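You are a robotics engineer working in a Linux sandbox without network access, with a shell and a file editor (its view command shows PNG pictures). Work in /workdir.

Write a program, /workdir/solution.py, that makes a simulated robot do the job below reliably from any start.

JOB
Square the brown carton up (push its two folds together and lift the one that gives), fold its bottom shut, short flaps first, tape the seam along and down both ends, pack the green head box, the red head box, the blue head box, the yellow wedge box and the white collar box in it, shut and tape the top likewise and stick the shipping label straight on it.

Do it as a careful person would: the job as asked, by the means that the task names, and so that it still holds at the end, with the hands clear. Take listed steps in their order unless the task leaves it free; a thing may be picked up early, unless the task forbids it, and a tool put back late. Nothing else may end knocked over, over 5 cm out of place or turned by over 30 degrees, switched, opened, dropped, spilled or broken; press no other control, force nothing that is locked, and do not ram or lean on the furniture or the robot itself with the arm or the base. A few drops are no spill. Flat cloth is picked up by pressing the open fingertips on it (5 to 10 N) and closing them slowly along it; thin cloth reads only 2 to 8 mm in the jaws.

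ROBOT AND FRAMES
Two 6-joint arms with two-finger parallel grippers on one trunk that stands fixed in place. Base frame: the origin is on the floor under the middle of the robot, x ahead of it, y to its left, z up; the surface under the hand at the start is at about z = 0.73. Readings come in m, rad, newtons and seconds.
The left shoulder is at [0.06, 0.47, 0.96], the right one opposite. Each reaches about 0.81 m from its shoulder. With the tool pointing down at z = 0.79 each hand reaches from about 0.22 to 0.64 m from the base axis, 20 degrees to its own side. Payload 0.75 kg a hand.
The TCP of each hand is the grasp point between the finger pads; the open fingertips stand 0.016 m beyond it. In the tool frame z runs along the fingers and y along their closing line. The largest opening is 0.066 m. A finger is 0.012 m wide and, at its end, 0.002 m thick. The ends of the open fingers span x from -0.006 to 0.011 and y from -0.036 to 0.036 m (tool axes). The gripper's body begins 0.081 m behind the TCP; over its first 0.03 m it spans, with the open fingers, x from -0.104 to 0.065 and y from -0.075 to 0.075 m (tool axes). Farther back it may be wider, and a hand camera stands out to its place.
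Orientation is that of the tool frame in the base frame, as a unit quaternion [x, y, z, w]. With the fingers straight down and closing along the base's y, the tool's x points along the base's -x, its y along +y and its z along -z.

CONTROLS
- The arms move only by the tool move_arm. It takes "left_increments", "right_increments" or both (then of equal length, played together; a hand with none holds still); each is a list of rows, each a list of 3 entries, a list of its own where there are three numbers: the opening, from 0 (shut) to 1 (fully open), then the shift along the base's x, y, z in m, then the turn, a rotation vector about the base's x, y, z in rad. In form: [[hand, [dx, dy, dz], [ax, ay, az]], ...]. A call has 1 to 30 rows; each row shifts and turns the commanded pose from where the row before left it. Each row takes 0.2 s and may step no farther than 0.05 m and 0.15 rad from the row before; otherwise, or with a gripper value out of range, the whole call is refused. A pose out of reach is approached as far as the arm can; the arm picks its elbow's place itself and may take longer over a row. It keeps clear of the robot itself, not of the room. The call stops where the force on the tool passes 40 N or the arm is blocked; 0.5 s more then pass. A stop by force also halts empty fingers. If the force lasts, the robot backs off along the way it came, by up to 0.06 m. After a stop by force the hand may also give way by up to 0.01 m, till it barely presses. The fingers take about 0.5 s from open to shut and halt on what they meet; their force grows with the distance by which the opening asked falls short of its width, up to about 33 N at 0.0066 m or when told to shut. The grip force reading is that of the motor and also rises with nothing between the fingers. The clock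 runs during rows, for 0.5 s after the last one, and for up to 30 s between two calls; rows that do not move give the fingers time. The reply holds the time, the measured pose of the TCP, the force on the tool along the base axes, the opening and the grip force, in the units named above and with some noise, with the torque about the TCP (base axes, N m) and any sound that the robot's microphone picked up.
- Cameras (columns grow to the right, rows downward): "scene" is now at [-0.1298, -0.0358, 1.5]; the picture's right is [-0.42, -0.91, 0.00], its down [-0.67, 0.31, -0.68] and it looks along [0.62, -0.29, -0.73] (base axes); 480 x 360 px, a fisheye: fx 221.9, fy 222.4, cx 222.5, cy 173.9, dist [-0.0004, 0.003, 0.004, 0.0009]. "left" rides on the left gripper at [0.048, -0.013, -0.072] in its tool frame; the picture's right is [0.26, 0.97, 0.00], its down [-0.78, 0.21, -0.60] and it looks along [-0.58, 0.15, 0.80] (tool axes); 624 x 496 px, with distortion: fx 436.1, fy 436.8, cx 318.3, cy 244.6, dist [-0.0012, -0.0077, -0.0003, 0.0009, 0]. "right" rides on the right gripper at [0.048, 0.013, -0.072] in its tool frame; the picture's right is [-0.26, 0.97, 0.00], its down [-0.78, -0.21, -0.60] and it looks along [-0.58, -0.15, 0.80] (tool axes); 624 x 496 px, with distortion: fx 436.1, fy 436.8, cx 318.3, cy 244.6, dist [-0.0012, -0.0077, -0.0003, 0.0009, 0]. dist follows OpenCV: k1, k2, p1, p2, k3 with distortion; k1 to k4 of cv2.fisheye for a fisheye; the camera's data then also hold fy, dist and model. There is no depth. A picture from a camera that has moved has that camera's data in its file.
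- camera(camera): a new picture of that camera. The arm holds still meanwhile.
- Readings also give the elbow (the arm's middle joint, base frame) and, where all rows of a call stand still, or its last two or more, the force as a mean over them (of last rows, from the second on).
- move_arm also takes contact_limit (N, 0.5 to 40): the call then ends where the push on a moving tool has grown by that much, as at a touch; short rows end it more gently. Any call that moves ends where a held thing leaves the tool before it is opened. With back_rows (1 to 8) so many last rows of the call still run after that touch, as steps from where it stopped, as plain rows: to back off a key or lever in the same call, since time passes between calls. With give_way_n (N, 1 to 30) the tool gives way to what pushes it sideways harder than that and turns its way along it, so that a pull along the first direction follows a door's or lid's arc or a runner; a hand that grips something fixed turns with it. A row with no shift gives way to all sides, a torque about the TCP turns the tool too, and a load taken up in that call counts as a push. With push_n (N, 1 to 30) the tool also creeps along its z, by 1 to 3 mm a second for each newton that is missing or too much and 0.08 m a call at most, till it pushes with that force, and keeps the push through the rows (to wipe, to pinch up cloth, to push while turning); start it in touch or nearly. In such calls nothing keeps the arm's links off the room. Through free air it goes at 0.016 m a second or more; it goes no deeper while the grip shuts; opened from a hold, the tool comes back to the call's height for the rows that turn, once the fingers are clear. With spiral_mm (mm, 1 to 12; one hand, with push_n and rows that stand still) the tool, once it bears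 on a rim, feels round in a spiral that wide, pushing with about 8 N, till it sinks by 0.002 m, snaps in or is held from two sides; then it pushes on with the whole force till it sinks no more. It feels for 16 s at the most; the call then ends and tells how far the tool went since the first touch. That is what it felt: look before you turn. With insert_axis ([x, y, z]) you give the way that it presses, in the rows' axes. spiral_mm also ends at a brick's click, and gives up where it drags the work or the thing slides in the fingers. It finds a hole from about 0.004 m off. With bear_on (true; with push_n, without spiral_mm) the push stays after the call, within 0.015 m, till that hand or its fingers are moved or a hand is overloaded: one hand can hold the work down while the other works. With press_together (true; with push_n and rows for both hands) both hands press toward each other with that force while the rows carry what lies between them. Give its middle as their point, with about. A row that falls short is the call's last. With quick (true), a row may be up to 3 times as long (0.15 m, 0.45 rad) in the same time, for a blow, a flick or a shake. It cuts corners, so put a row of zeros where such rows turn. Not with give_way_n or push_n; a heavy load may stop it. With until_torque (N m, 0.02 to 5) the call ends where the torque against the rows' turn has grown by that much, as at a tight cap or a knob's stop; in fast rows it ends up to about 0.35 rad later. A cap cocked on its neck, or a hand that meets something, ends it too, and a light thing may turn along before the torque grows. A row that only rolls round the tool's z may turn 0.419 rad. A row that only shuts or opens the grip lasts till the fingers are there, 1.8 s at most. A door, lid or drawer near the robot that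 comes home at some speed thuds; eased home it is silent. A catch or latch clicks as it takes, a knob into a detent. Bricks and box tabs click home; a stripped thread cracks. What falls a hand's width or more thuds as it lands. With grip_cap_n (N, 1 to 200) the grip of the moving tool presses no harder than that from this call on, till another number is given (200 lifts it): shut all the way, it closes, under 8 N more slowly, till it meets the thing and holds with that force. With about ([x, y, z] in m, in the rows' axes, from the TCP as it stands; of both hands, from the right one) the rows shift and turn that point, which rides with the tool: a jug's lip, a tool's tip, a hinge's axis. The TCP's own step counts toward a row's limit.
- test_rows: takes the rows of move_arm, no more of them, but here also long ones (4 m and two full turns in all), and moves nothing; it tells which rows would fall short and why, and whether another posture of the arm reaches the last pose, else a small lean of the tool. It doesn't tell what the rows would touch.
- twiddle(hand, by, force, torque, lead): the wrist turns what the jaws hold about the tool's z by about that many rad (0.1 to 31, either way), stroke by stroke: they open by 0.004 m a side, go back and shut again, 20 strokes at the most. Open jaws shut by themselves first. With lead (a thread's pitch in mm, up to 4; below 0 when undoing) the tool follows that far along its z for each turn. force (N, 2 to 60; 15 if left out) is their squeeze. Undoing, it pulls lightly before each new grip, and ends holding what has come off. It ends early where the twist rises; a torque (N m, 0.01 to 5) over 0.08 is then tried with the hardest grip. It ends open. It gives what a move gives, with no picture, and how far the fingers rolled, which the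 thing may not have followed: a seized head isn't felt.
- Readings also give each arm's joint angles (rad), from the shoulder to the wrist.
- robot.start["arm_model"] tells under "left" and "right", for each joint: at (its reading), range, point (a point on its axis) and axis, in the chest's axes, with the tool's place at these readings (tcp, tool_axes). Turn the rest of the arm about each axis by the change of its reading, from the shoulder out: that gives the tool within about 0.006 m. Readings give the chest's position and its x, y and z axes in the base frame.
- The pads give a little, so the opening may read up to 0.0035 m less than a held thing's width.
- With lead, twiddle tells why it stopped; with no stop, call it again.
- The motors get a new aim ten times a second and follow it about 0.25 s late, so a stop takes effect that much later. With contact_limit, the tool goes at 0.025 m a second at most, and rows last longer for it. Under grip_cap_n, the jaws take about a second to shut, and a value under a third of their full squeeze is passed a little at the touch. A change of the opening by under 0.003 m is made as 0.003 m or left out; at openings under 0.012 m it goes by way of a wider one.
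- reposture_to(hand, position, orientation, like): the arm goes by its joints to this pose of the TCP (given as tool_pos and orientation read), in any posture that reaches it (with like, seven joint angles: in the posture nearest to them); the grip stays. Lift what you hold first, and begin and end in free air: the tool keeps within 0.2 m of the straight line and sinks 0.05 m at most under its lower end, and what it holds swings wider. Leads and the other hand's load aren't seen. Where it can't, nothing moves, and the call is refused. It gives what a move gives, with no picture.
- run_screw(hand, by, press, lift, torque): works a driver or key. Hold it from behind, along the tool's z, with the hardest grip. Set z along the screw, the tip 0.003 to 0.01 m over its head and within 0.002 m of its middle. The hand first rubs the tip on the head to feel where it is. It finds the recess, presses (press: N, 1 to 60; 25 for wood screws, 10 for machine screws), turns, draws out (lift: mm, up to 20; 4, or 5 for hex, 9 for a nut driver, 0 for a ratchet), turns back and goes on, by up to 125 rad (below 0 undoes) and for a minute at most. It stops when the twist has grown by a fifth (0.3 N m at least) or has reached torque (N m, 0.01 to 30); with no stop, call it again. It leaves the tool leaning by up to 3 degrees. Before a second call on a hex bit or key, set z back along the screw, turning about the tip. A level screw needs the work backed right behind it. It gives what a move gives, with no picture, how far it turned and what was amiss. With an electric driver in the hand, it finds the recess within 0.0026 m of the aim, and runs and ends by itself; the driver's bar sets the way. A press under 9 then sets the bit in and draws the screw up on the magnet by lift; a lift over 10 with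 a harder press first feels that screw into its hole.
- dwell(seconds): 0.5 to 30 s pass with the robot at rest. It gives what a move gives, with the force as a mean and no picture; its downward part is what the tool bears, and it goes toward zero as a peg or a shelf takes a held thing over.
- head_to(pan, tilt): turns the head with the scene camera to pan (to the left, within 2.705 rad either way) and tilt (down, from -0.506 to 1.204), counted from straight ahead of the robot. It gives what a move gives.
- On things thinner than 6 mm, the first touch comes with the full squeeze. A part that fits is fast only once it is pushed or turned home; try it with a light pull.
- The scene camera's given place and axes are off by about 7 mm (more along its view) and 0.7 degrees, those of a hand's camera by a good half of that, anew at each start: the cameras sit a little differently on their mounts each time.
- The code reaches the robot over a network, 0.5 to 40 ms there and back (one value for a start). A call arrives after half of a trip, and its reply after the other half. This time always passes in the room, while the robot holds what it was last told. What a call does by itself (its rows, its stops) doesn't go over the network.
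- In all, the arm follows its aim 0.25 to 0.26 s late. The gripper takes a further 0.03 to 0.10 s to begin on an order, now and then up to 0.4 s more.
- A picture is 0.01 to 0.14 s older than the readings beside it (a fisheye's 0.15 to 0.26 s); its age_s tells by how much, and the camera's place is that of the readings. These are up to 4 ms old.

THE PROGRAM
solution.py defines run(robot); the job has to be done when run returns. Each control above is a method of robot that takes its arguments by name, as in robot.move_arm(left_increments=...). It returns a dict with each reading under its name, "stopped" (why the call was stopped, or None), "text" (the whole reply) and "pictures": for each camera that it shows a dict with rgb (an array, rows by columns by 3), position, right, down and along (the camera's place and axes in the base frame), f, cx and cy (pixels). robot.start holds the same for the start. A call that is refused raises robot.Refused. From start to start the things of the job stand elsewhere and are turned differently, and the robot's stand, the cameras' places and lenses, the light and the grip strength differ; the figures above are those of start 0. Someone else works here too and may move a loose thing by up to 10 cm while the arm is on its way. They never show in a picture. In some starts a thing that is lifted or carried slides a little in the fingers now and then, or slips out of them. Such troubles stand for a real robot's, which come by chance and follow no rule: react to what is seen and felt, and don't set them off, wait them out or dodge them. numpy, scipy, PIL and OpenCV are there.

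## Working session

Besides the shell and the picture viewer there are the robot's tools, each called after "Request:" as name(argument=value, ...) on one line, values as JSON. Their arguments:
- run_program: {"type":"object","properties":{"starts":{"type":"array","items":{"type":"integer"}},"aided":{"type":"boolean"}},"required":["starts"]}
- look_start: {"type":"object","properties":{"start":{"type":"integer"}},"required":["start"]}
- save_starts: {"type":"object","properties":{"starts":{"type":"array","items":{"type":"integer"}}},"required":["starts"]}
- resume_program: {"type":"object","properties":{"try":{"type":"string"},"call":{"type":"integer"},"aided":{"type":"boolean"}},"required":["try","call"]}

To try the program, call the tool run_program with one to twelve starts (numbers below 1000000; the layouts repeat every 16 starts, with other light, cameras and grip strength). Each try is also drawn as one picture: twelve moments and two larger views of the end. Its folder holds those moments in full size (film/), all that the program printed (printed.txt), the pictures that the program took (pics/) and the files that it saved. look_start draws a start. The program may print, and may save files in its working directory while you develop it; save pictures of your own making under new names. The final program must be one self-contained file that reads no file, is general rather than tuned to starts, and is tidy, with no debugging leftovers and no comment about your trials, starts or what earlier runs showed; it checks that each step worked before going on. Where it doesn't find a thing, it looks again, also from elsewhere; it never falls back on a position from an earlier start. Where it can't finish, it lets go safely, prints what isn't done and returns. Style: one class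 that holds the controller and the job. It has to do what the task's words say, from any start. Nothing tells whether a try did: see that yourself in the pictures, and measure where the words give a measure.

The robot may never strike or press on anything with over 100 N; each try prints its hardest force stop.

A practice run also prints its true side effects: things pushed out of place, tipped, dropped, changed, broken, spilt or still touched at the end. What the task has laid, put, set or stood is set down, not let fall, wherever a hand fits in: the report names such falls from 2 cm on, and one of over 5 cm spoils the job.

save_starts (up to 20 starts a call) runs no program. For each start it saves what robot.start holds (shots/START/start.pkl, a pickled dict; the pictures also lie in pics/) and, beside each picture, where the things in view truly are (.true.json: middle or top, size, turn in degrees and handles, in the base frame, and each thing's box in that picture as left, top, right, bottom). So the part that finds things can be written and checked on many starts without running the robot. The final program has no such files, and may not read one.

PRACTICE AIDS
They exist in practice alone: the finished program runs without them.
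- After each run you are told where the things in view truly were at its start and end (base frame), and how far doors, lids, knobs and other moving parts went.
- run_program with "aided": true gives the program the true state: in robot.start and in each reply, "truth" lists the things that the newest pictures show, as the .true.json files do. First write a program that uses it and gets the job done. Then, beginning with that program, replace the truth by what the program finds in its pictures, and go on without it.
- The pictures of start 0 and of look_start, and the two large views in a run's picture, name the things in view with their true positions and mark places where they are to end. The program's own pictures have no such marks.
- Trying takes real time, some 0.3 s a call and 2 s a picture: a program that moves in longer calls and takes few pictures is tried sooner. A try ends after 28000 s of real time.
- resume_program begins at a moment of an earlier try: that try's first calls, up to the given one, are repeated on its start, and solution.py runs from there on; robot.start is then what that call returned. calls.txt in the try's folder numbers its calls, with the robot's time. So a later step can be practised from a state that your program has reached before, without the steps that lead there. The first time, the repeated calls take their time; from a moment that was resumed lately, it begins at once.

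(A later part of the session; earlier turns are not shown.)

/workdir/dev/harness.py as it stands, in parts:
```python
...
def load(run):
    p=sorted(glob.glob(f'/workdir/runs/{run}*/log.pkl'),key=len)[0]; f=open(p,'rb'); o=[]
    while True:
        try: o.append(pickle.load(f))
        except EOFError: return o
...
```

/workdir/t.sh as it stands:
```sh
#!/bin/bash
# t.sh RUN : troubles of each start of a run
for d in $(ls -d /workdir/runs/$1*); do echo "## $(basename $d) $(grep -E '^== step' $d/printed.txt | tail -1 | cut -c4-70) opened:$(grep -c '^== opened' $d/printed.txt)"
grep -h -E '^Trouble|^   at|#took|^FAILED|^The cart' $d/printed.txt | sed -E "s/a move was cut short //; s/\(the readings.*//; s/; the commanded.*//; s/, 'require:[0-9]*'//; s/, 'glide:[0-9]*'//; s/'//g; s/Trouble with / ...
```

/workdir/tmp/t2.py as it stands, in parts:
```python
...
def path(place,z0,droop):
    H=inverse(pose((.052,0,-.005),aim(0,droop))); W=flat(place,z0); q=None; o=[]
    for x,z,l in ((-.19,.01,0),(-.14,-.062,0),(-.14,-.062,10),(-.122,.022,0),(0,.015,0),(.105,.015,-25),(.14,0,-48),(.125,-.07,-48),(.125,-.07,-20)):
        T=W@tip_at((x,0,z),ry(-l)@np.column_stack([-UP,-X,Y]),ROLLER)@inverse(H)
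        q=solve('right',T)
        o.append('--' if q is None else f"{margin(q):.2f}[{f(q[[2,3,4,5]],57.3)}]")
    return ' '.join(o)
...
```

```bash
cd /workdir; cat src/90_label.py; cat dev/h.py; N=12 W=230 ./t.sh 091
```

```text
    # The label. Its x leads away from the loose end, which is pinched with the jaws one above the other.

    @staticmethod
    def pinches(label, yaw, roll, stops):
        """Tool poses for a label's pose; a stop tells how far back and up the pinch is, and how it is pitched."""
        return [label @ tip_at((-.04 - back, -.015 * sin(yaw), up), ry(pitch / cos(yaw)) @ aim(yaw, 90, roll))
                for back, up, pitch in stops]

    def label_ways(self, place, carton):
        """Ways to take the label and to lay it on a flap of the carton, the least oblique first."""
        top, standing = flat(carton, self.rim()[2, 3]), [self.outline('carton', carton)]
        others = self.obstacles('carton', 'label')
        for yaw, hand, pitch, roll in product((0, 10, -10, 20, -20, 30, -30, 40, -40), HANDS[::-1], (14, 20), (90, -90)):
            taking = self.pinches(flat(place, TABLE + FEEDER[2]), yaw, roll, [(*stop, pitch) for stop in PEELING])
            if self.ease(hand, taking, others + standing, .03, room=.006) > .03:
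                for turn, side in product((0, 180), (-1, 1)):
                    seat = pose(Y * side * .034, rz(turn))
                    laying = self.pinches(top @ seat, yaw, roll, LAYING)
                    if self.ease(hand, laying, others + [self.outline('label', place)], .01, room=.006) > .03:
                        yield hand, yaw, roll, taking, seat

    def make_way_for_label(self):
        """Pushes the carton aside if it keeps both hands from the label; returns a way to take that."""
        for _ in range(3):
            carton = self.places['carton']
            trials = [np.r_[apply(flat(carton), -X * shift)[:2], carton[2]] for shift in (0, .09, .12, .14)]
            ends = [apply(flat(trial), [(-LENGTH / 2, y, .03) for y in np.linspace(-WIDTH / 2, WIDTH / 2, 5)]) for trial in trials]
            ways = [next(self.label_ways(self.places['label'], trial), None)
                    if trial is trials[0] or distances(end, self.obstacles('carton')).min() > .015 else None
                    for trial, end in zip(trials, ends)]
            require(any(ways), 'the label cannot be reached')
            best = min(range(4), key=lambda k: abs(ways[k][1]) + 25 * (k > 0) if ways[k] else 999)
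            if best == 0:
                return ways[0]
            self.nudge(trials[best])
        raise RuntimeError('the carton could not be pushed out of the way')

    def see_label(self, seat):
        """How well the label is seen on the carton, and its shift and turn from its seat."""
        def model(x):
            return [('paper', placed(self.rim() @ seat @ flat(x, .002), [slab((*LABEL, .0002))]))]

        view = self.look('scene')
        x = search([view], model, np.zeros(3), (.02, .02, 15), 3)
        x = fit([view], model, x, (.01, .01, 10))[0]
        print('#label', round(match(view, model(x)), 2), (x * (1000, 1000, 1)).round(1))
        return match(view, model(x)), x

    def take_label(self):
        """Peels the label off the feeder and holds it over the carton; returns the hand."""
        for _ in range(4):
            self.park()
            self.seek('label')
            hand = self.make_way_for_label()[0]
            self.park(OTHER[hand])
            self.refind(self.peer(hand, apply(flat(self.places['label']), (-.02, 0, FEEDER[2])), .22), 'label')
            ways = self.label_ways(self.places['label'], self.places['carton'])
            way = next((way for way in ways if way[0] == hand), None)
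            if way is None:
                continue
            _, yaw, roll, (before, pinch, *peeling), seat = way
            print('#way', hand, yaw, roll, seat[1, 3], seat[0, 0])
            self.grip[hand] = .5
            self.go(hand, before, room=.012)
            self.settle(hand)
            self.glide({hand: pinch}, speed=.05)
            self.settle(hand, tries=2)
            self.jaws(hand, 0)
            if not self.move({hand: peeling}, speed=.04):
                self.held[hand] = 'label', yaw, roll, seat
                label = inverse(self.pinches(pose(), yaw, roll, [(0, 0, 0)])[0])
                self.load[hand] = np.array([[*apply(label, (x, y, -.006 - .2 * (x + .02))), .028]
                                            for x in (-.02, .03) for y in (-.02, .02)])
                self.go(hand, self.pinches(self.rim() @ seat, yaw, roll, LAYING)[0], room=.015)
                if match(self.look('scene'), self.layers('label', self.places['label'])[:1]) < .35:
                    return hand
            self.let_go(hand, JAW)
        raise RuntimeError('the label could not be taken')

    def lay_label(self):
        """Lays the label on a top flap, and again if it is seen to lie askew."""
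        hand = next((hand for hand in HANDS if self.held[hand]), None) or self.take_label()
        _, yaw, roll, seat = self.held[hand]
        aimed = self.rim() @ seat
        for attempt in range(3):
            above, *down, out = self.pinches(aimed, yaw, roll, LAYING)
            self.glide({hand: above})
            self.settle(hand, within=.003, tries=2)
            self.glide({hand: down}, speed=.04)
            REP('laid')
            score, off = self.see_label(seat)
            if score < .5 or attempt == 2 or np.linalg.norm(off / (.02, .008, 3)) < 1:
                break
            self.glide({hand: down[::-1] + [above]}, speed=.04)
            aimed = aimed @ inverse(flat(off, 0))
        self.glide({hand: shifted(down[-1], -UP * .007)}, speed=.03)
        self.let_go(hand, .008)
        self.seat = seat
        self.glide({hand: [shifted(blend(down[-1], out, .6), -UP * .007), out, shifted(out, UP * .06)]}, speed=.04)

    def stick_label(self):
        if self.seat is None:
            self.lay_label()
        MARK('label laid')
        score, off = self.see_label(self.seat)
        require(score > .5, 'the label does not lie on the carton')
        label, hand = self.rim() @ self.seat @ flat(off, 0), 'right'

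        def fingers(x, up=.001):
            return tip_at(apply(label, (x, 0, up)), aim(self.places['carton'][2], 10))

        self.park('left')
        self.grip[hand] = .04 / JAW
        self.go(hand, fingers(0, .04))
        for end in (.05, -.05):
            self.glide({hand: [fingers(0, .015), fingers(0)]}, speed=.06)
            self.glide({hand: fingers(0)}, push={hand: -UP * 9}, wait=2)
            self.glide({hand: fingers(end)}, speed=.025, push={hand: -UP * 9}, wait=2)
            REP('smoothed')
            self.glide({hand: fingers(end, .02)}, speed=.06)
        self.park()
        self.see_carton(doubt=.006)
        score, off = self.see_label(self.seat)
        require(score > .5 and abs(off[2]) < 8, 'the label does not lie straight on the carton')
"""development harness for the real program"""
import pickle, os, time, glob, traceback, numpy as np, cv2
import warnings; warnings.filterwarnings("ignore")
import real; from real import *
import harness
from harness import load
np.set_printoptions(precision=3,suppress=True,linewidth=200)
NAMES={'green':'green head box','red':'red head box','blue':'blue head box','yellow':'yellow wedge box','white':'white collar box','label':'shipping label','carton':'brown carton','gun':'red tape gun'}
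f=lambda v,k=1000:' '.join(f'{x*k:.0f}' for x in v)
class Rec(harness.Rec):
    def __getattr__(s,name):
        if name=='Refused': return s.r.Refused
        fn=getattr(s.r,name)
        def call(**kw):
            r=fn(**kw); s.n+=1
            if 'truth' in r: s.truth=r['truth']
            pickle.dump((s.n,name,kw,r),s.f); s.f.flush()
            if r.get('stopped') and 'contact_limit' not in kw: print(f'   [{s.n}] stopped:',r['stopped'][:110])
            for k in r:
                if 'out of reach' in k: print(f'   [{s.n}]',k[:10],'SHORT',str(r[k])[:90])
            if r.get('heard'): print(f'   [{s.n}] heard',r['heard'])
            return r
        return call
def true_place(R,k):
    t=R.T().get(NAMES[k])
    if t and k=='carton': print('   ',tcarton(R,R.J))
    if t: return np.r_[(t['handles'][0] if k=='gun' else t['centre'])[:2],t['yaw']+{'carton':180,'label':90}.get(k,0)]
def err(R,J,k):
    t=true_place(R,k); p=J.places.get(k)
    return '?' if t is None or p is None else f'{(p[0]-t[0])*1000:.0f},{(p[1]-t[1])*1000:.0f},{wrap(p[2]-t[2],180 if k in BOXES else 360):.0f}'
def tcarton(R,J):
    try: C,sh,fl=harness.true_carton(R)
    except Exception: return 'true?'
    x=C[:3,0]*np.sign(C[1,0]); hd=np.degrees(np.arctan2(x[1],x[0])); E=J.carton_pose(J.places['carton'],J.corner)
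    up='b' if C[2,2]<0 else 't'; sh=90 if sh is None else sh
    tilt=np.degrees(np.arccos(min(1,np.abs(C[2,:3]).max())))
    return f"true({f(C[:3,3])} h{hd:.0f} c{sh:.0f} t{tilt:.0f}) {up}[{' '.join(f'{fl[w+up]:.0f}' if w+up in fl else '?' for w in ('brfl' if (C[:3,1]@rz(hd)[:,1])<0 else 'frbl'))}] err({f(E[:3,3]-C[:3,3])} h{J.places['carton'][2]-hd:.0f}) est c{J.corner:.0f} [{f(J.upper,1)}]"
def show(view,layers,gain=1.3):
    im=np.clip(view['rgb'][...,::-1]*gain,0,255).astype(np.uint8).copy(); im[view['blind']>0]//=2; im[...,2][view['blind']>0]+=50
    for c,parts in layers:
        for poly,*_ in contours(view,view['pose'],parts,.02): cv2.polylines(im,[np.round(np.clip(poly,-9000,9000)*16).astype(np.int32)],True,(0,255,0),1,shift=4)
    return im
DRY=False
def begin(robot,run=None,n=None):
    R=Rec(robot); R.J=J=CartonPacker(R); t0=time.time()
    if run:
        p=sorted(glob.glob(f'/workdir/runs/{run}*/state_{n}.pkl'),key=len)[0]; J.__dict__.update(pickle.load(open(p,'rb'))); R.n=n
    def mark(name=''):
        pickle.dump({k:v for k,v in J.__dict__.items() if k!='robot' and not callable(v)},open(f'state_{R.n}.pkl','wb')); print(f'== {name} @{R.n} t={J.reply.get("time_s")} real={time.time()-t0:.0f}')
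    def rep(tag='',hands=HANDS):
        print(R.n,tag,*[f"{h[0].upper()}({f(apply(J.tool(h),TIP))}) e({f(-J.miss(h)[:3])}) F({f(J.reply[h+'_wrist_force'],1)}) w{J.width(h)*1000:.0f}" for h in hands],'|',gunrep(R,J) if len(J.load['right'])>9 else tcarton(R,J))
    see=J.see_carton
    def see_carton(*a,**k):
        m=see(*a,**k); print(R.n,'see',f'{m:.2f}',tcarton(R,J)); return m
    J.see_carton=see_carton
    seeg=J.see_gun
    def see_gun(*a):
        m=seeg(*a); print(R.n,'see gun',gunrep(R,J),'in hand',f(difference(GUN_GRIP,inverse(J.in_hand))[:3]),f(difference(GUN_GRIP,inverse(J.in_hand))[3:],57.3)); return m
    J.see_gun=see_gun
    ref=J.refind
    def refind(view,name):
        ok=ref(view,name)
        if view['camera']!='scene' or not ok or name=='carton': print(R.n,'refind',name,view['camera'],ok,f(J.places[name][:2]),round(J.places[name][2]),'err',err(R,J,name))
        return ok
    J.refind=refind
    if DRY:
        robot.bind(J); J.see_gun=J.see_carton=lambda *a,**k:1.; J.look=lambda c:None; J.refind=lambda v,n:True
        def touch(hand,expected,*a,**k): J.glide({hand:expected}); return 0.
        J.touch=touch
    real.REP=rep; real.MARK=mark; real.TRACE=lambda e:print('   at',R.n,[f'{f.name}:{f.lineno}' for f in traceback.extract_tb(e.__traceback__)][1:])
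    return R,J,mark,rep
def gunrep(R,J):
    try: G=harness.true_gun(R,J.tool('right')@J.in_hand)
    except Exception: G=None
    if G is None: return 'gun?'
    W=J.rim()
    try: C=harness.true_carton(R)[0]; x=C[:3,0]*np.sign(C[1,0]); W=pose(C[:3,3]+UP*.048,rz(bearing(x)))
    except Exception: pass
    E=J.tool('right')@J.in_hand; g=inverse(W)@G
    return f"roller({f(apply(g,ROLLER))}) psi{np.degrees(np.arctan2(g[0,0],-g[2,0])):.0f} ax({f(g[:3,2],100)}) est-true({f(W[:3,:3].T@(apply(E,ROLLER)-apply(G,ROLLER)))}) held({f((inverse(G)@J.tool('right'))[:3,3])} a{f(difference(turned(aim(0)),inverse(G)@J.tool('right'))[3:],57.3)})"
def boxes(R,J):
    for k in BOXES:
        t=R.T().get(NAMES[k])
        if t and t['centre'][0]<.42 and abs(t['centre'][1]+.075)<.12: print('    ',k,f(apply(inverse(J.rim()),t['centre'])),round(wrap(t['yaw']-J.places['carton'][2],180)),t['tilt'])
def ends(J):
    W=J.rim(); J.grip['left']=J.grip['right']=1
    J.go('left',eye_at('left',apply(W,(.11,0,-.02)),.2,W[:3,:3]@aim(180,25))); J.look('left')
    J.go('right',eye_at('right',apply(W,(-.11,0,-.02)),.2,W[:3,:3]@aim(0,25))); J.look('right')
## 091_start15 step 4 folding the bottom shut @182 t=319.8 real=543 opened:2
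! taping the bottom: (left hand SHORT) at 190 [tape_bottom:1842,carry:1375]
! taping the bottom: the left hand was stopped on its way (left hand SHORT) at 201 [tape_bottom:1842,carry:1370,go:826,send:844]
! taping the bottom: (left hand SHORT) at 217 [tape_bottom:1842,carry:1375]
## 091_start19 step 12 folding the top shut @398 t=727.3 real=1260 opened:2
#took [1,1,1,1,1,1] [1,1,1] 0
! taping the top: the right hand cannot reach [0.27 0.06 0.8 ] at 399 [tape_top:1861,nudge:1403,go:807]
! taping the top: the right hand cannot reach [0.27 0.06 0.8 ] at 404 [tape_top:1861,nudge:1403,go:807]
! taping the top: the right hand cannot reach [0.27 0.06 0.8 ] at 409 [tape_top:1861,nudge:1403,go:807]
## 091_start2 step 1 clearing the work area @91 t=154.1 real=280 opened:18
! squaring the carton: the carton could not be squared at 283 [square:1335]
! squaring the carton: the carton could not be squared at 404 [square:1335]
! squaring the carton: the carton could not be squared at 527 [square:1335]
FAILED RuntimeError(the left hand cannot reach [0.36 0.01 0.8 ]) [run:6,ends:87,go:807]
## 091_start22 step 11 packing the white box @391 t=716.4 real=1206 opened:2
#took [1,1,1,1,1,1] [1,1,1] 0
! folding the top shut: (stopped in row 1 (right hand): force at 52 N at 404 [shut_top:1856,shut_flaps:1479,bend:1451,settle:766]
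! folding the top shut: (stopped in row 4 (right hand): force at 42 N at 419 [shut_top:1856,shut_flaps:1479,bend:1448]
! folding the top shut: (stopped in row 1 (right hand): force at 56 N at 438 [shut_top:1856,shut_flaps:1479,bend:1451,settle:766]
## 091_start23 step 10 packing the yellow box @516 t=888.7 real=1515 opened:4
! clearing the work area: (stopped in row 3 (left hand): the held thing left the tool at 75 [clear_work_area:1187,free_up:1181,<genexpr>:1181,set_aside:1172,pick:1108]
! taping the bottom: (left hand SHORT) at 297 [tape_bottom:1842,carry:1377]
! taping the bottom: the left hand was stopped on its way (left hand SHORT) at 308 [tape_bottom:1842,carry:1370,go:826,send:844]
#took [1,1,1,1,1,1] [1,1,1] 0
! packing the blue box: (stopped in row 2 (left hand): force at 47 N at 436 [pack:1686,free_up:1181,<genexpr>:1181,set_aside:1172,pick:1098]
! packing the blue box: (stopped in row 8 (left hand): force at 40 N at 468 [pack:1690]
! packing the white box: the white box cannot be reached at 516 [pack:1686]
! packing the white box: the white box cannot be reached at 521 [pack:1686]
! packing the white box: the white box cannot be reached at 526 [pack:1686]
## 091_start25 step 9 packing the blue box @491 t=828.9 real=1393 opened:8
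! squaring the carton: the carton could not be squared at 201 [square:1335]
#took [1,1,0,0,1,1] [1,1,1] 1
#took [1,1,1,1,1,1] [1,1,1] 0
! packing the yellow box: the yellow box cannot be reached at 497 [pack:1686]
! packing the yellow box: the yellow box cannot be reached at 502 [pack:1686]
! packing the yellow box: the yellow box cannot be reached at 507 [pack:1686]
## 091_start26 step 12 folding the top shut @458 t=808.7 real=1385 opened:3
#took [1,1,1,1,1,1] [1,1,1] 0
! packing the green box: (stopped in row 3 (left hand): the held thing left the tool at 319 [pack:1683,pick:1108]
! taping the top: the right hand cannot reach [0.28 0.06 0.8 ] at 459 [tape_top:1861,nudge:1403,go:807]
! taping the top: the right hand cannot reach [0.28 0.06 0.8 ] at 464 [tape_top:1861,nudge:1403,go:807]
! taping the top: the right hand cannot reach [0.28 0.06 0.8 ] at 469 [tape_top:1861,nudge:1403,go:807]
## 091_start30 step 10 packing the yellow box @398 t=697.0 real=1193 opened:2
#took [1,1,1,1,1,1] [1,1,0] 0
! packing the green box: (stopped in row 3 (left hand): the held thing left the tool at 291 [pack:1683,pick:1108]
! packing the red box: (stopped in row 3 (left hand): the held thing left the tool at 325 [pack:1683,pick:1108]
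! packing the white box: the white box cannot be reached at 398 [pack:1686]
! packing the white box: the white box cannot be reached at 403 [pack:1686]
! packing the white box: the white box cannot be reached at 408 [pack:1686]
## 091_start4 step 12 folding the top shut @478 t=847.3 real=1449 opened:4
#took [1,1,1,1,1,1] [1,1,1] 0
! taping the top: the right hand cannot reach [0.27 0.06 0.8 ] at 479 [tape_top:1861,nudge:1403,go:807]
! taping the top: the right hand cannot reach [0.27 0.06 0.8 ] at 484 [tape_top:1861,nudge:1403,go:807]
! taping the top: the right hand cannot reach [0.27 0.06 0.8 ] at 489 [tape_top:1861,nudge:1403,go:807]
## 091_start45 step 0 finding the things @29 t=63.2 real=126 opened:0
! clearing the work area: the left hand was stopped on its way (left hand SHORT) at 31 [clear_work_area:1187,free_up:1181,<genexpr>:1181,set_aside:1172,pick:1088,go:826,send:844]
! clearing the work area: the left hand was stopped on its way (left hand SHORT) at 38 [clear_work_area:1187,free_up:1181,<genexpr>:1181,set_aside:1172,pick:1088,go:826,send:844]
! clearing the work area: the right hand was stopped on its way (stopped in row 2 (right hand): force at 40 N at 43 [get_clear:1882,park:1020,go:826,send:844]
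! getting the hands clear: the right hand was stopped on its way (stopped in row 3 (right hand): force at 40 N at 48 [get_clear:1882,park:1020,go:826,send:844]
! getting the hands clear: the right hand was stopped on its way (stopped in row 4 (right hand): force at 40 N at 53 [get_clear:1882,park:1020,go:826,send:844]
! getting the hands clear: the right hand was stopped on its way (stopped in row 4 (right hand): force at 40 N at 58 [get_clear:1882,park:1020,go:826,send:844]
FAILED RuntimeError(the left hand cannot reach [0.39 0.05 0.8 ]) [run:6,ends:87,go:807]
## 091_start5 step 4 folding the bottom shut @307 t=482.9 real=845 opened:7
! squaring the carton: the carton could not be squared at 231 [square:1335]
! taping the bottom: the right hand cannot reach [ 0.34 -0.39 1.13] at 329 [tape_bottom:1844,seal:1831,tape:1615,go:807]
#took [0,0,0,0,0,0] [0,0,0] 0
! taping the bottom: (stopped in row 5 (left hand): force at 45 N at 448 [tape_bottom:1844,seal:1831,tape:1636]
! taping the bottom: the left hand was stopped on its way (stopped in row 10 (left hand): the held thing left the tool at 462 [tape_bottom:1842,carry:1370,go:826,send:844]
## 091_start8 step 12 folding the top shut @611 t=1071.9 real=1922 opened:5
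#took [1,1,1,1,1,1] [1,1,1] 0
! taping the bottom: (left hand SHORT) at 316 [tape_bottom:1844,seal:1831,tape:1648]
#took [1,1,1,1,1,1] [1,1,0] 0
! packing the blue box: the left hand was stopped on its way (stopped in row 4 (left hand): force at 40 N at 472 [pack:1688,go:826,send:844]
! folding the top shut: (stopped in row 1 (left hand): force at 56 N at 542 [shut_top:1856,shut_flaps:1476,reach_flaps:1443,settle:766]
! folding the top shut: (stopped in row 1 (right hand): force at 42 N at 562 [shut_top:1856,shut_flaps:1479,bend:1451,settle:766]
! taping the top: (left hand SHORT) at 654 [tape_top:1863,seal:1831,tape:1636]
! taping the top: (left hand SHORT) at 694 [tape_top:1863,seal:1831,tape:1634]
! taping the top: (left hand SHORT) at 735 [tape_top:1863,seal:1831,tape:1634]
```

```bash
cd /workdir; for s in 15 23 45 8; do echo "## $s"; grep -h -A0 'SHORT' runs/091_start$s/printed.txt | cut -c1-200; done; python3 - <<'E'
import sys; sys.path.insert(0,'dev')
from h import *
for s,n in ((15,190),(15,201),(23,297),(45,31),(8,316),(8,654),(8,694)):
    L=load(f'091_start{s}')
    for c in L:
        if c[0]==n:
            r=c[3]; print(s,n,c[1],[ (k,str(r[k])[:400]) for k in r if 'reach' in k]); print('   L',r['left_tool_pos'],r['left_joint angles'],r['left_elbow'],'R',r['right_tool_pos'])
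E
```

```text
## 15
   [190] left hand  SHORT row 13 (row 13: the arm would meet the robot's body; short by 0.015 m and 0.0 rad)
--
   [201] left hand  SHORT row 5 (row 5: the arm would meet the robot's body; short by 0.004 m and 0.017 rad)
--
   [217] left hand  SHORT row 7 (row 7: the arm would meet the robot's body; short by 0.014 m and 0.0 rad)
## 23
   [297] left hand  SHORT row 1 (row 1: the arm would meet the robot's body; short by 0.004 m and 0.0 rad)
--
   [308] left hand  SHORT row 4 (row 4: the arm would meet the robot's body; short by 0.014 m and 0.035 rad)
--
   [468] left hand  SHORT row 8 (row 8: the arm would meet the robot's body; short by 0.021 m and 0.0 rad)
## 45
   [31] left hand  SHORT row 15 (row 15: the arm would meet the robot's body; short by 0.005 m and 0.0 rad)
--
   [38] left hand  SHORT row 15 (row 15: the arm would meet the robot's body; short by 0.004 m and 0.0 rad)
## 8
   [316] left hand  SHORT row 6 (row 6: the arm is stretched; short by 0.011 m and 0.017 rad)
--
   [317] left hand  SHORT row 2 (row 2: the arm is stretched; short by 0.008 m and 0.0 rad)
--
   [654] left hand  SHORT row 5 (row 5: joint 2 at its end (1 is at the shoulder); short by 0.016 m and 0.017 rad)
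--
   [694] left hand  SHORT row 7 (row 7: joint 2 at its end (1 is at the shoulder); short by 0.003 m and 0.035 rad)
--
   [735] left hand  SHORT row 8 (row 8: joint 2 at its end (1 is at the shoulder); short by 0.007 m and 0.087 rad)
15 190 move_arm [('left hand out of reach, approached as far as the arm can', "row 13 (row 13: the arm would meet the robot's body; short by 0.015 m and 0.0 rad)")]
   L [0.2385, -0.1154, 0.8488] [1.197, 0.792, 0.0, 1.777, -0.316, -0.881, 0.682] [0.1531, 0.2321, 1.128] R [0.324, -0.3584, 0.8319]
15 201 move_arm [('left hand out of reach, approached as far as the arm can', "row 5 (row 5: the arm would meet the robot's body; short by 0.004 m and 0.017 rad)")]
   L [0.2229, 0.0063, 0.8742] [1.052, 0.565, 0.0, 2.255, 2.641, 1.173, -2.417] [0.165, 0.2873, 1.181] R [0.2256, -0.7061, 1.0535]
23 297 move_arm [('left hand out of reach, approached as far as the arm can', "row 1 (row 1: the arm would meet the robot's body; short by 0.004 m and 0.0 rad)")]
   L [0.24, -0.1207, 0.8429] [1.204, 0.836, 0.0, 1.745, -0.281, -0.925, 0.642] [0.1537, 0.2252, 1.1172] R [0.3253, -0.3635, 0.8373]
45 31 move_arm [('left hand out of reach, approached as far as the arm can', "row 15 (row 15: the arm would meet the robot's body; short by 0.005 m and 0.0 rad)")]
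   L [0.213, 0.1628, 0.8054] [1.281, 0.288, 0.0, 2.182, -0.485, 0.684, 1.754] [0.101, 0.334, 1.231] R [0.2119, -0.6976, 1.0507]
8 316 move_arm [('left hand out of reach, approached as far as the arm can', 'row 6 (row 6: the arm is stretched; short by 0.011 m and 0.017 rad)')]
   L [0.3478, -0.1319, 0.9516] [0.873, 1.194, 0.0, 0.26, 1.012, 1.393, -1.304] [0.253, 0.24, 1.015] R [0.2974, -0.1233, 1.2077]
8 654 move_arm [('left hand out of reach, approached as far as the arm can', 'row 5 (row 5: joint 2 at its end (1 is at the shoulder); short by 0.016 m and 0.017 rad)')]
   L [0.3693, -0.106, 0.7954] [0.836, 1.227, 0.0, 0.668, 1.033, 1.148, -1.632] [0.263, 0.246, 1.0048] R [0.2971, -0.3089, 1.0198]
8 694 move_arm [('left hand out of reach, approached as far as the arm can', 'row 7 (row 7: joint 2 at its end (1 is at the shoulder); short by 0.003 m and 0.035 rad)')]
   L [0.3455, -0.1427, 0.8848] [0.897, 1.213, 0.0, 0.417, 0.995, 1.257, -1.417] [0.2481, 0.2341, 1.0089] R [0.3009, -0.3137, 1.0196]
```

```bash
cd /workdir; for s in 15 22 2 25; do echo "## $s"; awk '/^== laid/{c++} c>=1&&c<=2' runs/091_start$s/printed.txt | grep -E 'ready|^[0-9]+ (2|2.5|3.5|6|10) |stopped|see' | sed -E 's/ [bt]\[.*//; s/w0 //g; s/w1 //g' | head -${M:-13} | cut -c1-170; done
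```

```text
## 15
96 ready L(338 -14 730) e(0 -2 3) F(-1 1 1) R(347 -412 734) e(0 0 -0) F(-2 -1 2) | true(345 -211 736 h92 c2 t0)
97 2 L(339 -27 732) e(7 5 4) F(-5 13 6) R(347 -397 735) e(2 5 0) F(-0 -9 2) | true(345 -208 736 h92 c2 t0)
98 2 L(340 -26 732) e(14 15 3) F(-7 25 13) R(349 -397 735) e(3 5 0) F(0 -24 2) | true(345 -208 736 h92 c2 t0)
99 2.5 L(343 -24 731) e(20 21 2) F(-8 30 16) R(348 -397 735) e(2 5 -1) F(2 -33 -1) | true(346 -206 737 h91 c2 t0)
100 3.5 L(345 -23 731) e(22 23 2) F(-7 32 17) R(349 -396 739) e(3 6 1) F(3 -33 -2) | true(347 -205 739 h91 c4 t0)
101 6 L(345 -23 731) e(22 23 2) F(-7 32 16) R(349 -395 745) e(3 6 1) F(1 -32 -1) | true(348 -204 742 h91 c6 t0)
102 10 L(345 -23 731) e(22 22 2) F(-6 25 12) R(348 -393 756) e(2 7 2) F(1 -23 -2) | true(347 -203 748 h91 c11 t0)
112 see 0.96 true(348 -199 768 h92 c27 t0)
132 see 0.95 true(349 -117 809 h91 c88 t0)
143 see 0.92 true(328 -73 854 h100 c84 t0)
158 see 0.96 true(319 -66 854 h102 c90 t0)
182 see 0.91 true(300 -91 854 h79 c87 t0)
199 see 0.60 true(288 -227 854 h97 c91 t0)
## 22
129 ready L(342 -16 731) e(2 -1 3) F(-1 1 -0) R(342 -415 733) e(-0 -1 -1) F(0 -0 -2) | true(348 -213 737 h91 c2 t0)
130 2 L(340 -27 733) e(5 7 4) F(-3 10 4) R(342 -397 734) e(-1 7 1) F(-0 -6 -3) | true(347 -208 737 h91 c2 t0)
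131 2 L(341 -26 733) e(13 16 3) F(-8 22 12) R(343 -397 735) e(0 7 2) F(1 -20 -1) | true(348 -207 737 h91 c2 t0)
132 2.5 L(344 -24 733) e(19 23 2) F(-10 33 16) R(345 -396 738) e(2 8 3) F(2 -30 -0) | true(350 -205 738 h91 c4 t0)
133 3.5 L(345 -24 733) e(20 23 2) F(-8 32 16) R(345 -396 739) e(2 8 2) F(2 -30 -2) | true(350 -205 739 h90 c4 t0)
134 6 L(344 -24 733) e(20 23 3) F(-9 32 16) R(345 -395 747) e(2 8 4) F(2 -28 -1) | true(350 -204 744 h90 c7 t0)
135 10 L(345 -24 733) e(19 22 2) F(-8 26 15) R(344 -393 757) e(2 8 3) F(1 -21 -2) | true(351 -204 748 h90 c11 t0)
145 see 0.96 true(352 -197 770 h91 c28 t0)
165 see 0.95 true(351 -115 809 h91 c88 t0)
175 see 0.91 true(332 -72 854 h99 c87 t0)
189 see 0.94 true(325 -58 854 h91 c88 t0)
211 see 0.93 true(343 -61 854 h87 c89 t0)
222 see 0.95 true(306 -233 854 h102 c90 t0)
## 2
136 ready L(347 -20 730) e(2 -2 3) F(-1 -0 0) R(331 -418 736) e(-0 -0 1) F(-2 0 1) | true(332 -225 737 h88 c2 t0)
137 2 L(348 -33 736) e(9 4 8) F(-5 12 7) R(331 -404 736) e(-0 3 2) F(-3 -9 1) | true(334 -224 737 h88 c2 t0)
138 2 L(353 -32 736) e(21 14 7) F(-6 21 11) R(333 -404 737) e(1 3 2) F(-3 -20 0) | true(337 -223 736 h87 c2 t0)
139 2.5 L(360 -28 736) e(31 22 7) F(-5 28 15) R(332 -401 737) e(0 6 1) F(-3 -30 -3) | true(340 -219 737 h86 c2 t0)
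140 3.5 L(362 -27 736) e(33 23 6) F(-6 28 15) R(332 -400 741) e(0 7 2) F(-3 -28 -3) | true(340 -218 739 h85 c2 t1)
141 6 L(363 -27 736) e(34 23 7) F(-5 27 15) R(333 -399 747) e(1 7 2) F(-2 -29 -4) | true(342 -217 742 h85 c2 t2)
142 10 L(364 -27 736) e(34 23 7) F(-3 24 14) R(334 -398 757) e(2 7 2) F(-1 -23 -3) | true(343 -217 747 h86 c2 t4)
   [149] stopped: stopped in row 4 (right hand): the arm was blocked; the commanded pose is now the measured one
151 see 0.79 true(328 -135 774 h84 c2 t13)
190 ready L(315 -22 731) e(1 -2 4) F(1 -2 0) R(351 -418 736) e(0 -0 1) F(-0 -0 1) | true(327 -227 737 h95 c2 t0)
191 2 L(314 -31 732) e(5 8 4) F(-6 14 7) R(346 -402 735) e(-3 5 0) F(1 -9 -0) | true(326 -222 737 h95 c2 t0)
192 2 L(315 -31 732) e(11 18 3) F(-8 27 17) R(348 -404 735) e(-2 4 -0) F(3 -25 -0) | true(326 -223 737 h94 c2 t0)
   [193] stopped: stopped in row 4 (left hand): the force on the tool passed its limit at 40 N (the readings are from after the 
## 25
106 ready L(322 -23 730) e(-0 -2 3) F(-2 2 0) R(349 -419 733) e(-1 1 -1) F(-1 -1 2) | true(340 -224 736 h94 c2 t0)
107 2 L(323 -34 733) e(5 7 4) F(-5 15 8) R(348 -405 733) e(-1 5 -0) F(1 -10 0) | true(340 -220 736 h93 c2 t0)
108 2 L(325 -34 732) e(13 17 3) F(-9 27 14) R(349 -406 732) e(-0 5 -1) F(2 -23 0) | true(341 -220 736 h93 c2 t0)
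   [109] stopped: stopped in row 4 (left hand): the force on the tool passed its limit at 40 N (the readings are from after the 
111 see 0.97 true(341 -220 736 h93 c2 t0)
124 ready L(324 -20 731) e(0 -3 4) F(0 -1 -0) R(348 -415 733) e(-1 1 -0) F(-3 -0 1) | true(341 -220 736 h93 c2 t0)
125 2 L(323 -31 732) e(3 6 4) F(-5 14 7) R(347 -402 733) e(-1 4 -0) F(-0 -10 3) | true(342 -217 736 h93 c2 t0)
126 2 L(325 -31 732) e(11 15 3) F(-10 27 14) R(349 -403 733) e(1 3 -0) F(2 -23 1) | true(343 -217 736 h93 c2 t0)
   [127] stopped: stopped in row 4 (left hand): the force on the tool passed its limit at 40 N (the readings are from after the 
129 see 0.97 true(344 -218 736 h94 c2 t0)
```

```bash
cd /workdir; ls runs | sed 's/_start.*//; s/_resume.*//' | uniq -c | awk '{printf "%s:%s ",$2,$1}'; echo; grep -l -E '^[0-9]+ ready L' runs/*/printed.txt | sed 's/runs.//; s/.printed.txt//' | tr '\n' ' '; sed -n 1,80p dev/harness.py | cut -c1-200
```

```text
002:1 003:1 004:1 005:1 006:2 007:1 008:1 009:1 010:1 011:1 012:1 013:1 014:1 015:1 016:1 017:1 018:1 019:1 020:1 021:1 022:1 023:1 024:1 025:1 026:1 027:1 028:1 029:1 030:1 031:1 032:1 033:1 034:1 035:1 036:1 037:1 038:1 039:1 040:1 041:1 042:1 043:1 044:1 045:1 046:1 047:1 048:1 049:1 050:1 051:1 052:1 053:4 054:12 055:4 056:2 057:1 058:1 059:1 060:1 061:1 062:1 063:1 064:1 065:1 066:1 067:1 068:1 069:1 070:1 071:1 072:1 073:1 074:1 075:1 076:1 077:1 078:1 079:1 080:1 081:1 082:1 083:1 084:1 085:1 086:1 087:1 088:1 089:1 090:6 091:12 
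018_start0 019_start0 020_start0 060_start4 061_start1 062_start1 063_start1 090_start0 090_start15 090_start2 090_start4 090_start8 091_start15 091_start19 091_start2 091_start22 091_start23 091_start25 091_start26 091_start30 091_start4 091_start5 091_start8 import pickle, os, time, glob, json, numpy as np
np.set_printoptions(precision=4,suppress=True,linewidth=160)
class Rec:
    """wraps the robot: logs every call with the job's state, for study and for resuming"""
    def __init__(s,robot,n0=0):
        s.r=robot; s.start=robot.start; s.Refused=robot.Refused; s.n=n0; s.job=None; s.truth=robot.start.get('truth'); s.f=open('log.pkl','wb'); s.t0=time.time()
    def __getattr__(s,name):
        fn=getattr(s.r,name)
        def call(**kw):
            r=fn(**kw); s.n+=1
            if 'truth' in r: s.truth=r['truth']
            pickle.dump((s.n,name,kw,r),s.f); s.f.flush()
            if r.get('stopped'): print(f'   [{s.n}] stopped:',r['stopped'])
            for l in r['text'].split('\n'):
                if ('sound' in l or 'short' in l or 'heard' in l or 'note' in l) and name!='test_rows': print(f'   [{s.n}]',l.replace('out of reach, approached as far as the arm can','SHORT').replace(
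            return r
        return call
    def mark(s,job,name=''):
        d={k:v for k,v in job.__dict__.items() if k not in('robot',)}
        pickle.dump(d,open(f'state_{s.n}.pkl','wb')); print(f'== mark {name} call {s.n} t={job.now.get("time_s")} real={time.time()-s.t0:.0f}')
    def T(s): return {t['name']:t for t in s.truth or []}
    def carton(s):
        T=s.T(); o=[]
        if 'brown carton' in T:
            t=T['brown carton']; o.append('fw('+' '.join(f'{x*1000:.0f}' for x in t['centre'])+f") y{t['yaw']:.0f} t{t['tilt']}")
        elif 'brown carton inside' in T: t=T['brown carton inside']; o.append(f"in{t['top']} yaw{t['yaw']}")
        for n,t in sorted(T.items()):
            if n.startswith('brown carton') and 'now' in t and abs(t['now'])>=1.5 and 'right wall' not in n and 'back wall' not in n: o.append(''.join(w[0] for w in n.split()[2:4])+f":{t['now']:.0f}")
        return ' '.join(o)
def restore(job,run,n):
    p=glob.glob(f'/workdir/runs/{run}*/state_{n}.pkl')[0]
    job.__dict__.update(pickle.load(open(p,'rb'))); job.robot.n=n
def load(run):
    p=sorted(glob.glob(f'/workdir/runs/{run}*/log.pkl'),key=len)[0]; f=open(p,'rb'); o=[]
    while True:
        try: o.append(pickle.load(f))
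        except EOFError: return o
def cal0(J):
    J.off['right']=np.radians([.5,-.4,.3,-1.7,-.2,-3.8]); J.off['left']=np.radians([0,-.1,.2,-.1,-.2,-.2])
    J.mount['right']=np.r_[.0005,.0027,.005,np.radians([-.49,.1,-.1])]; J.mount['left']=np.r_[.0023,-.001,-.0063,np.radians([-.66,-.07,-.17])]
    for h in J.goal: J.goal[h]=J.tool(h)
def reporter(R,J,hands=('left','right')):
    def rep(tag=''):
        f=lambda v,k=1000:' '.join(f'{x*k:.0f}' for x in v)
        print(R.n,tag,*[f"{h[0].upper()}({f(J.tool(h)[:3,3])}) e({f(-J.miss(h)[:3])}) F({f(J.force(h),1)}) w{J.width(h)*1000:.0f}" for h in hands],'|',R.carton())
    return rep
def tip(p,R,off=(.0035,0,.017)): 
    import base; return base.pose(np.asarray(p,float)-R@np.array(off),R)
def others(R,skip=('carton','box','label','feeder','leaflet','sheet')):
    for t in R.truth or []:
        if 'tape' in t['name'] or not any(k in t['name'] for k in skip): print('    ',{k:v for k,v in t.items() if k not in('box','foot_top_z')})
def gunpose(R,J):
    t=R.T().get('red tape gun')
    if not t: return 'gun unseen'
    import base; Ti=base.inv(J.tool('right')); H=base.apply(Ti,t['handles'][0]); C=base.apply(Ti,t['centre']); d=C-H
    return f"gun tilt {t['tilt']} H({H[0]*1000:.0f} {H[1]*1000:.0f} {H[2]*1000:.0f}) droop {np.degrees(np.arcsin(d[2]/.0934)):.0f} twist {np.degrees(np.arctan2(d[1],d[0]))+10.3:.0f}"
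def true_carton(R):
    """carton frame (x to the left wall, y to the back, z to the top), shear and flap angles from whatever parts the truth lists"""
    import base,vis; T=R.T(); names={'f':'front','r':'right','b':'back','l':'left'}
    sh=None
    for n,k in (('left',0),('right',0),('back',1)):
        t=T.get(f'brown carton {n} wall')
        if t: sh=180-t['now'] if k else t['now']
    fl={}
    for w in 'frbl':
        for e,en in (('b','bottom'),('t','top')):
            t=T.get(f'brown carton {names[w]} {en} flap')
            if t: fl[w+e]=t['now']
    A,B=[],[]
    for n,S,h in vis.carton(sh or 90,fl):
        key='brown carton' if n=='f' else f'brown carton {names[n[0]]} '+('wall' if len(n)==1 else ('bottom flap' if n[1]=='b' else 'top flap'))
        if key in T: A.append(S[:3,3]); B.append(T[key]['centre'])
    A=np.array(A); B=np.array(B); U,_,V=np.linalg.svd((B-B.mean(0)).T@(A-A.mean(0))); Rm=U@np.diag([1,1,np.linalg.det(U@V)])@V
    return base.pose(B.mean(0)-Rm@A.mean(0),Rm),sh,fl
def cstate(R):
    try: C,sh,fl=true_carton(R)
    except Exception as e: return 'carton?'
    f=lambda v,k:' '.join(f'{x*k:.0f}' for x in v)
    return f"C({f(C[:3,3],1000)}) x({f(C[:3,0],100)}) z({f(C[:3,2],100)}) sh{sh} "+' '.join(f'{k}{v:.0f}' for k,v in fl.items() if abs(v)>1.5)
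Rec.carton=cstate
```

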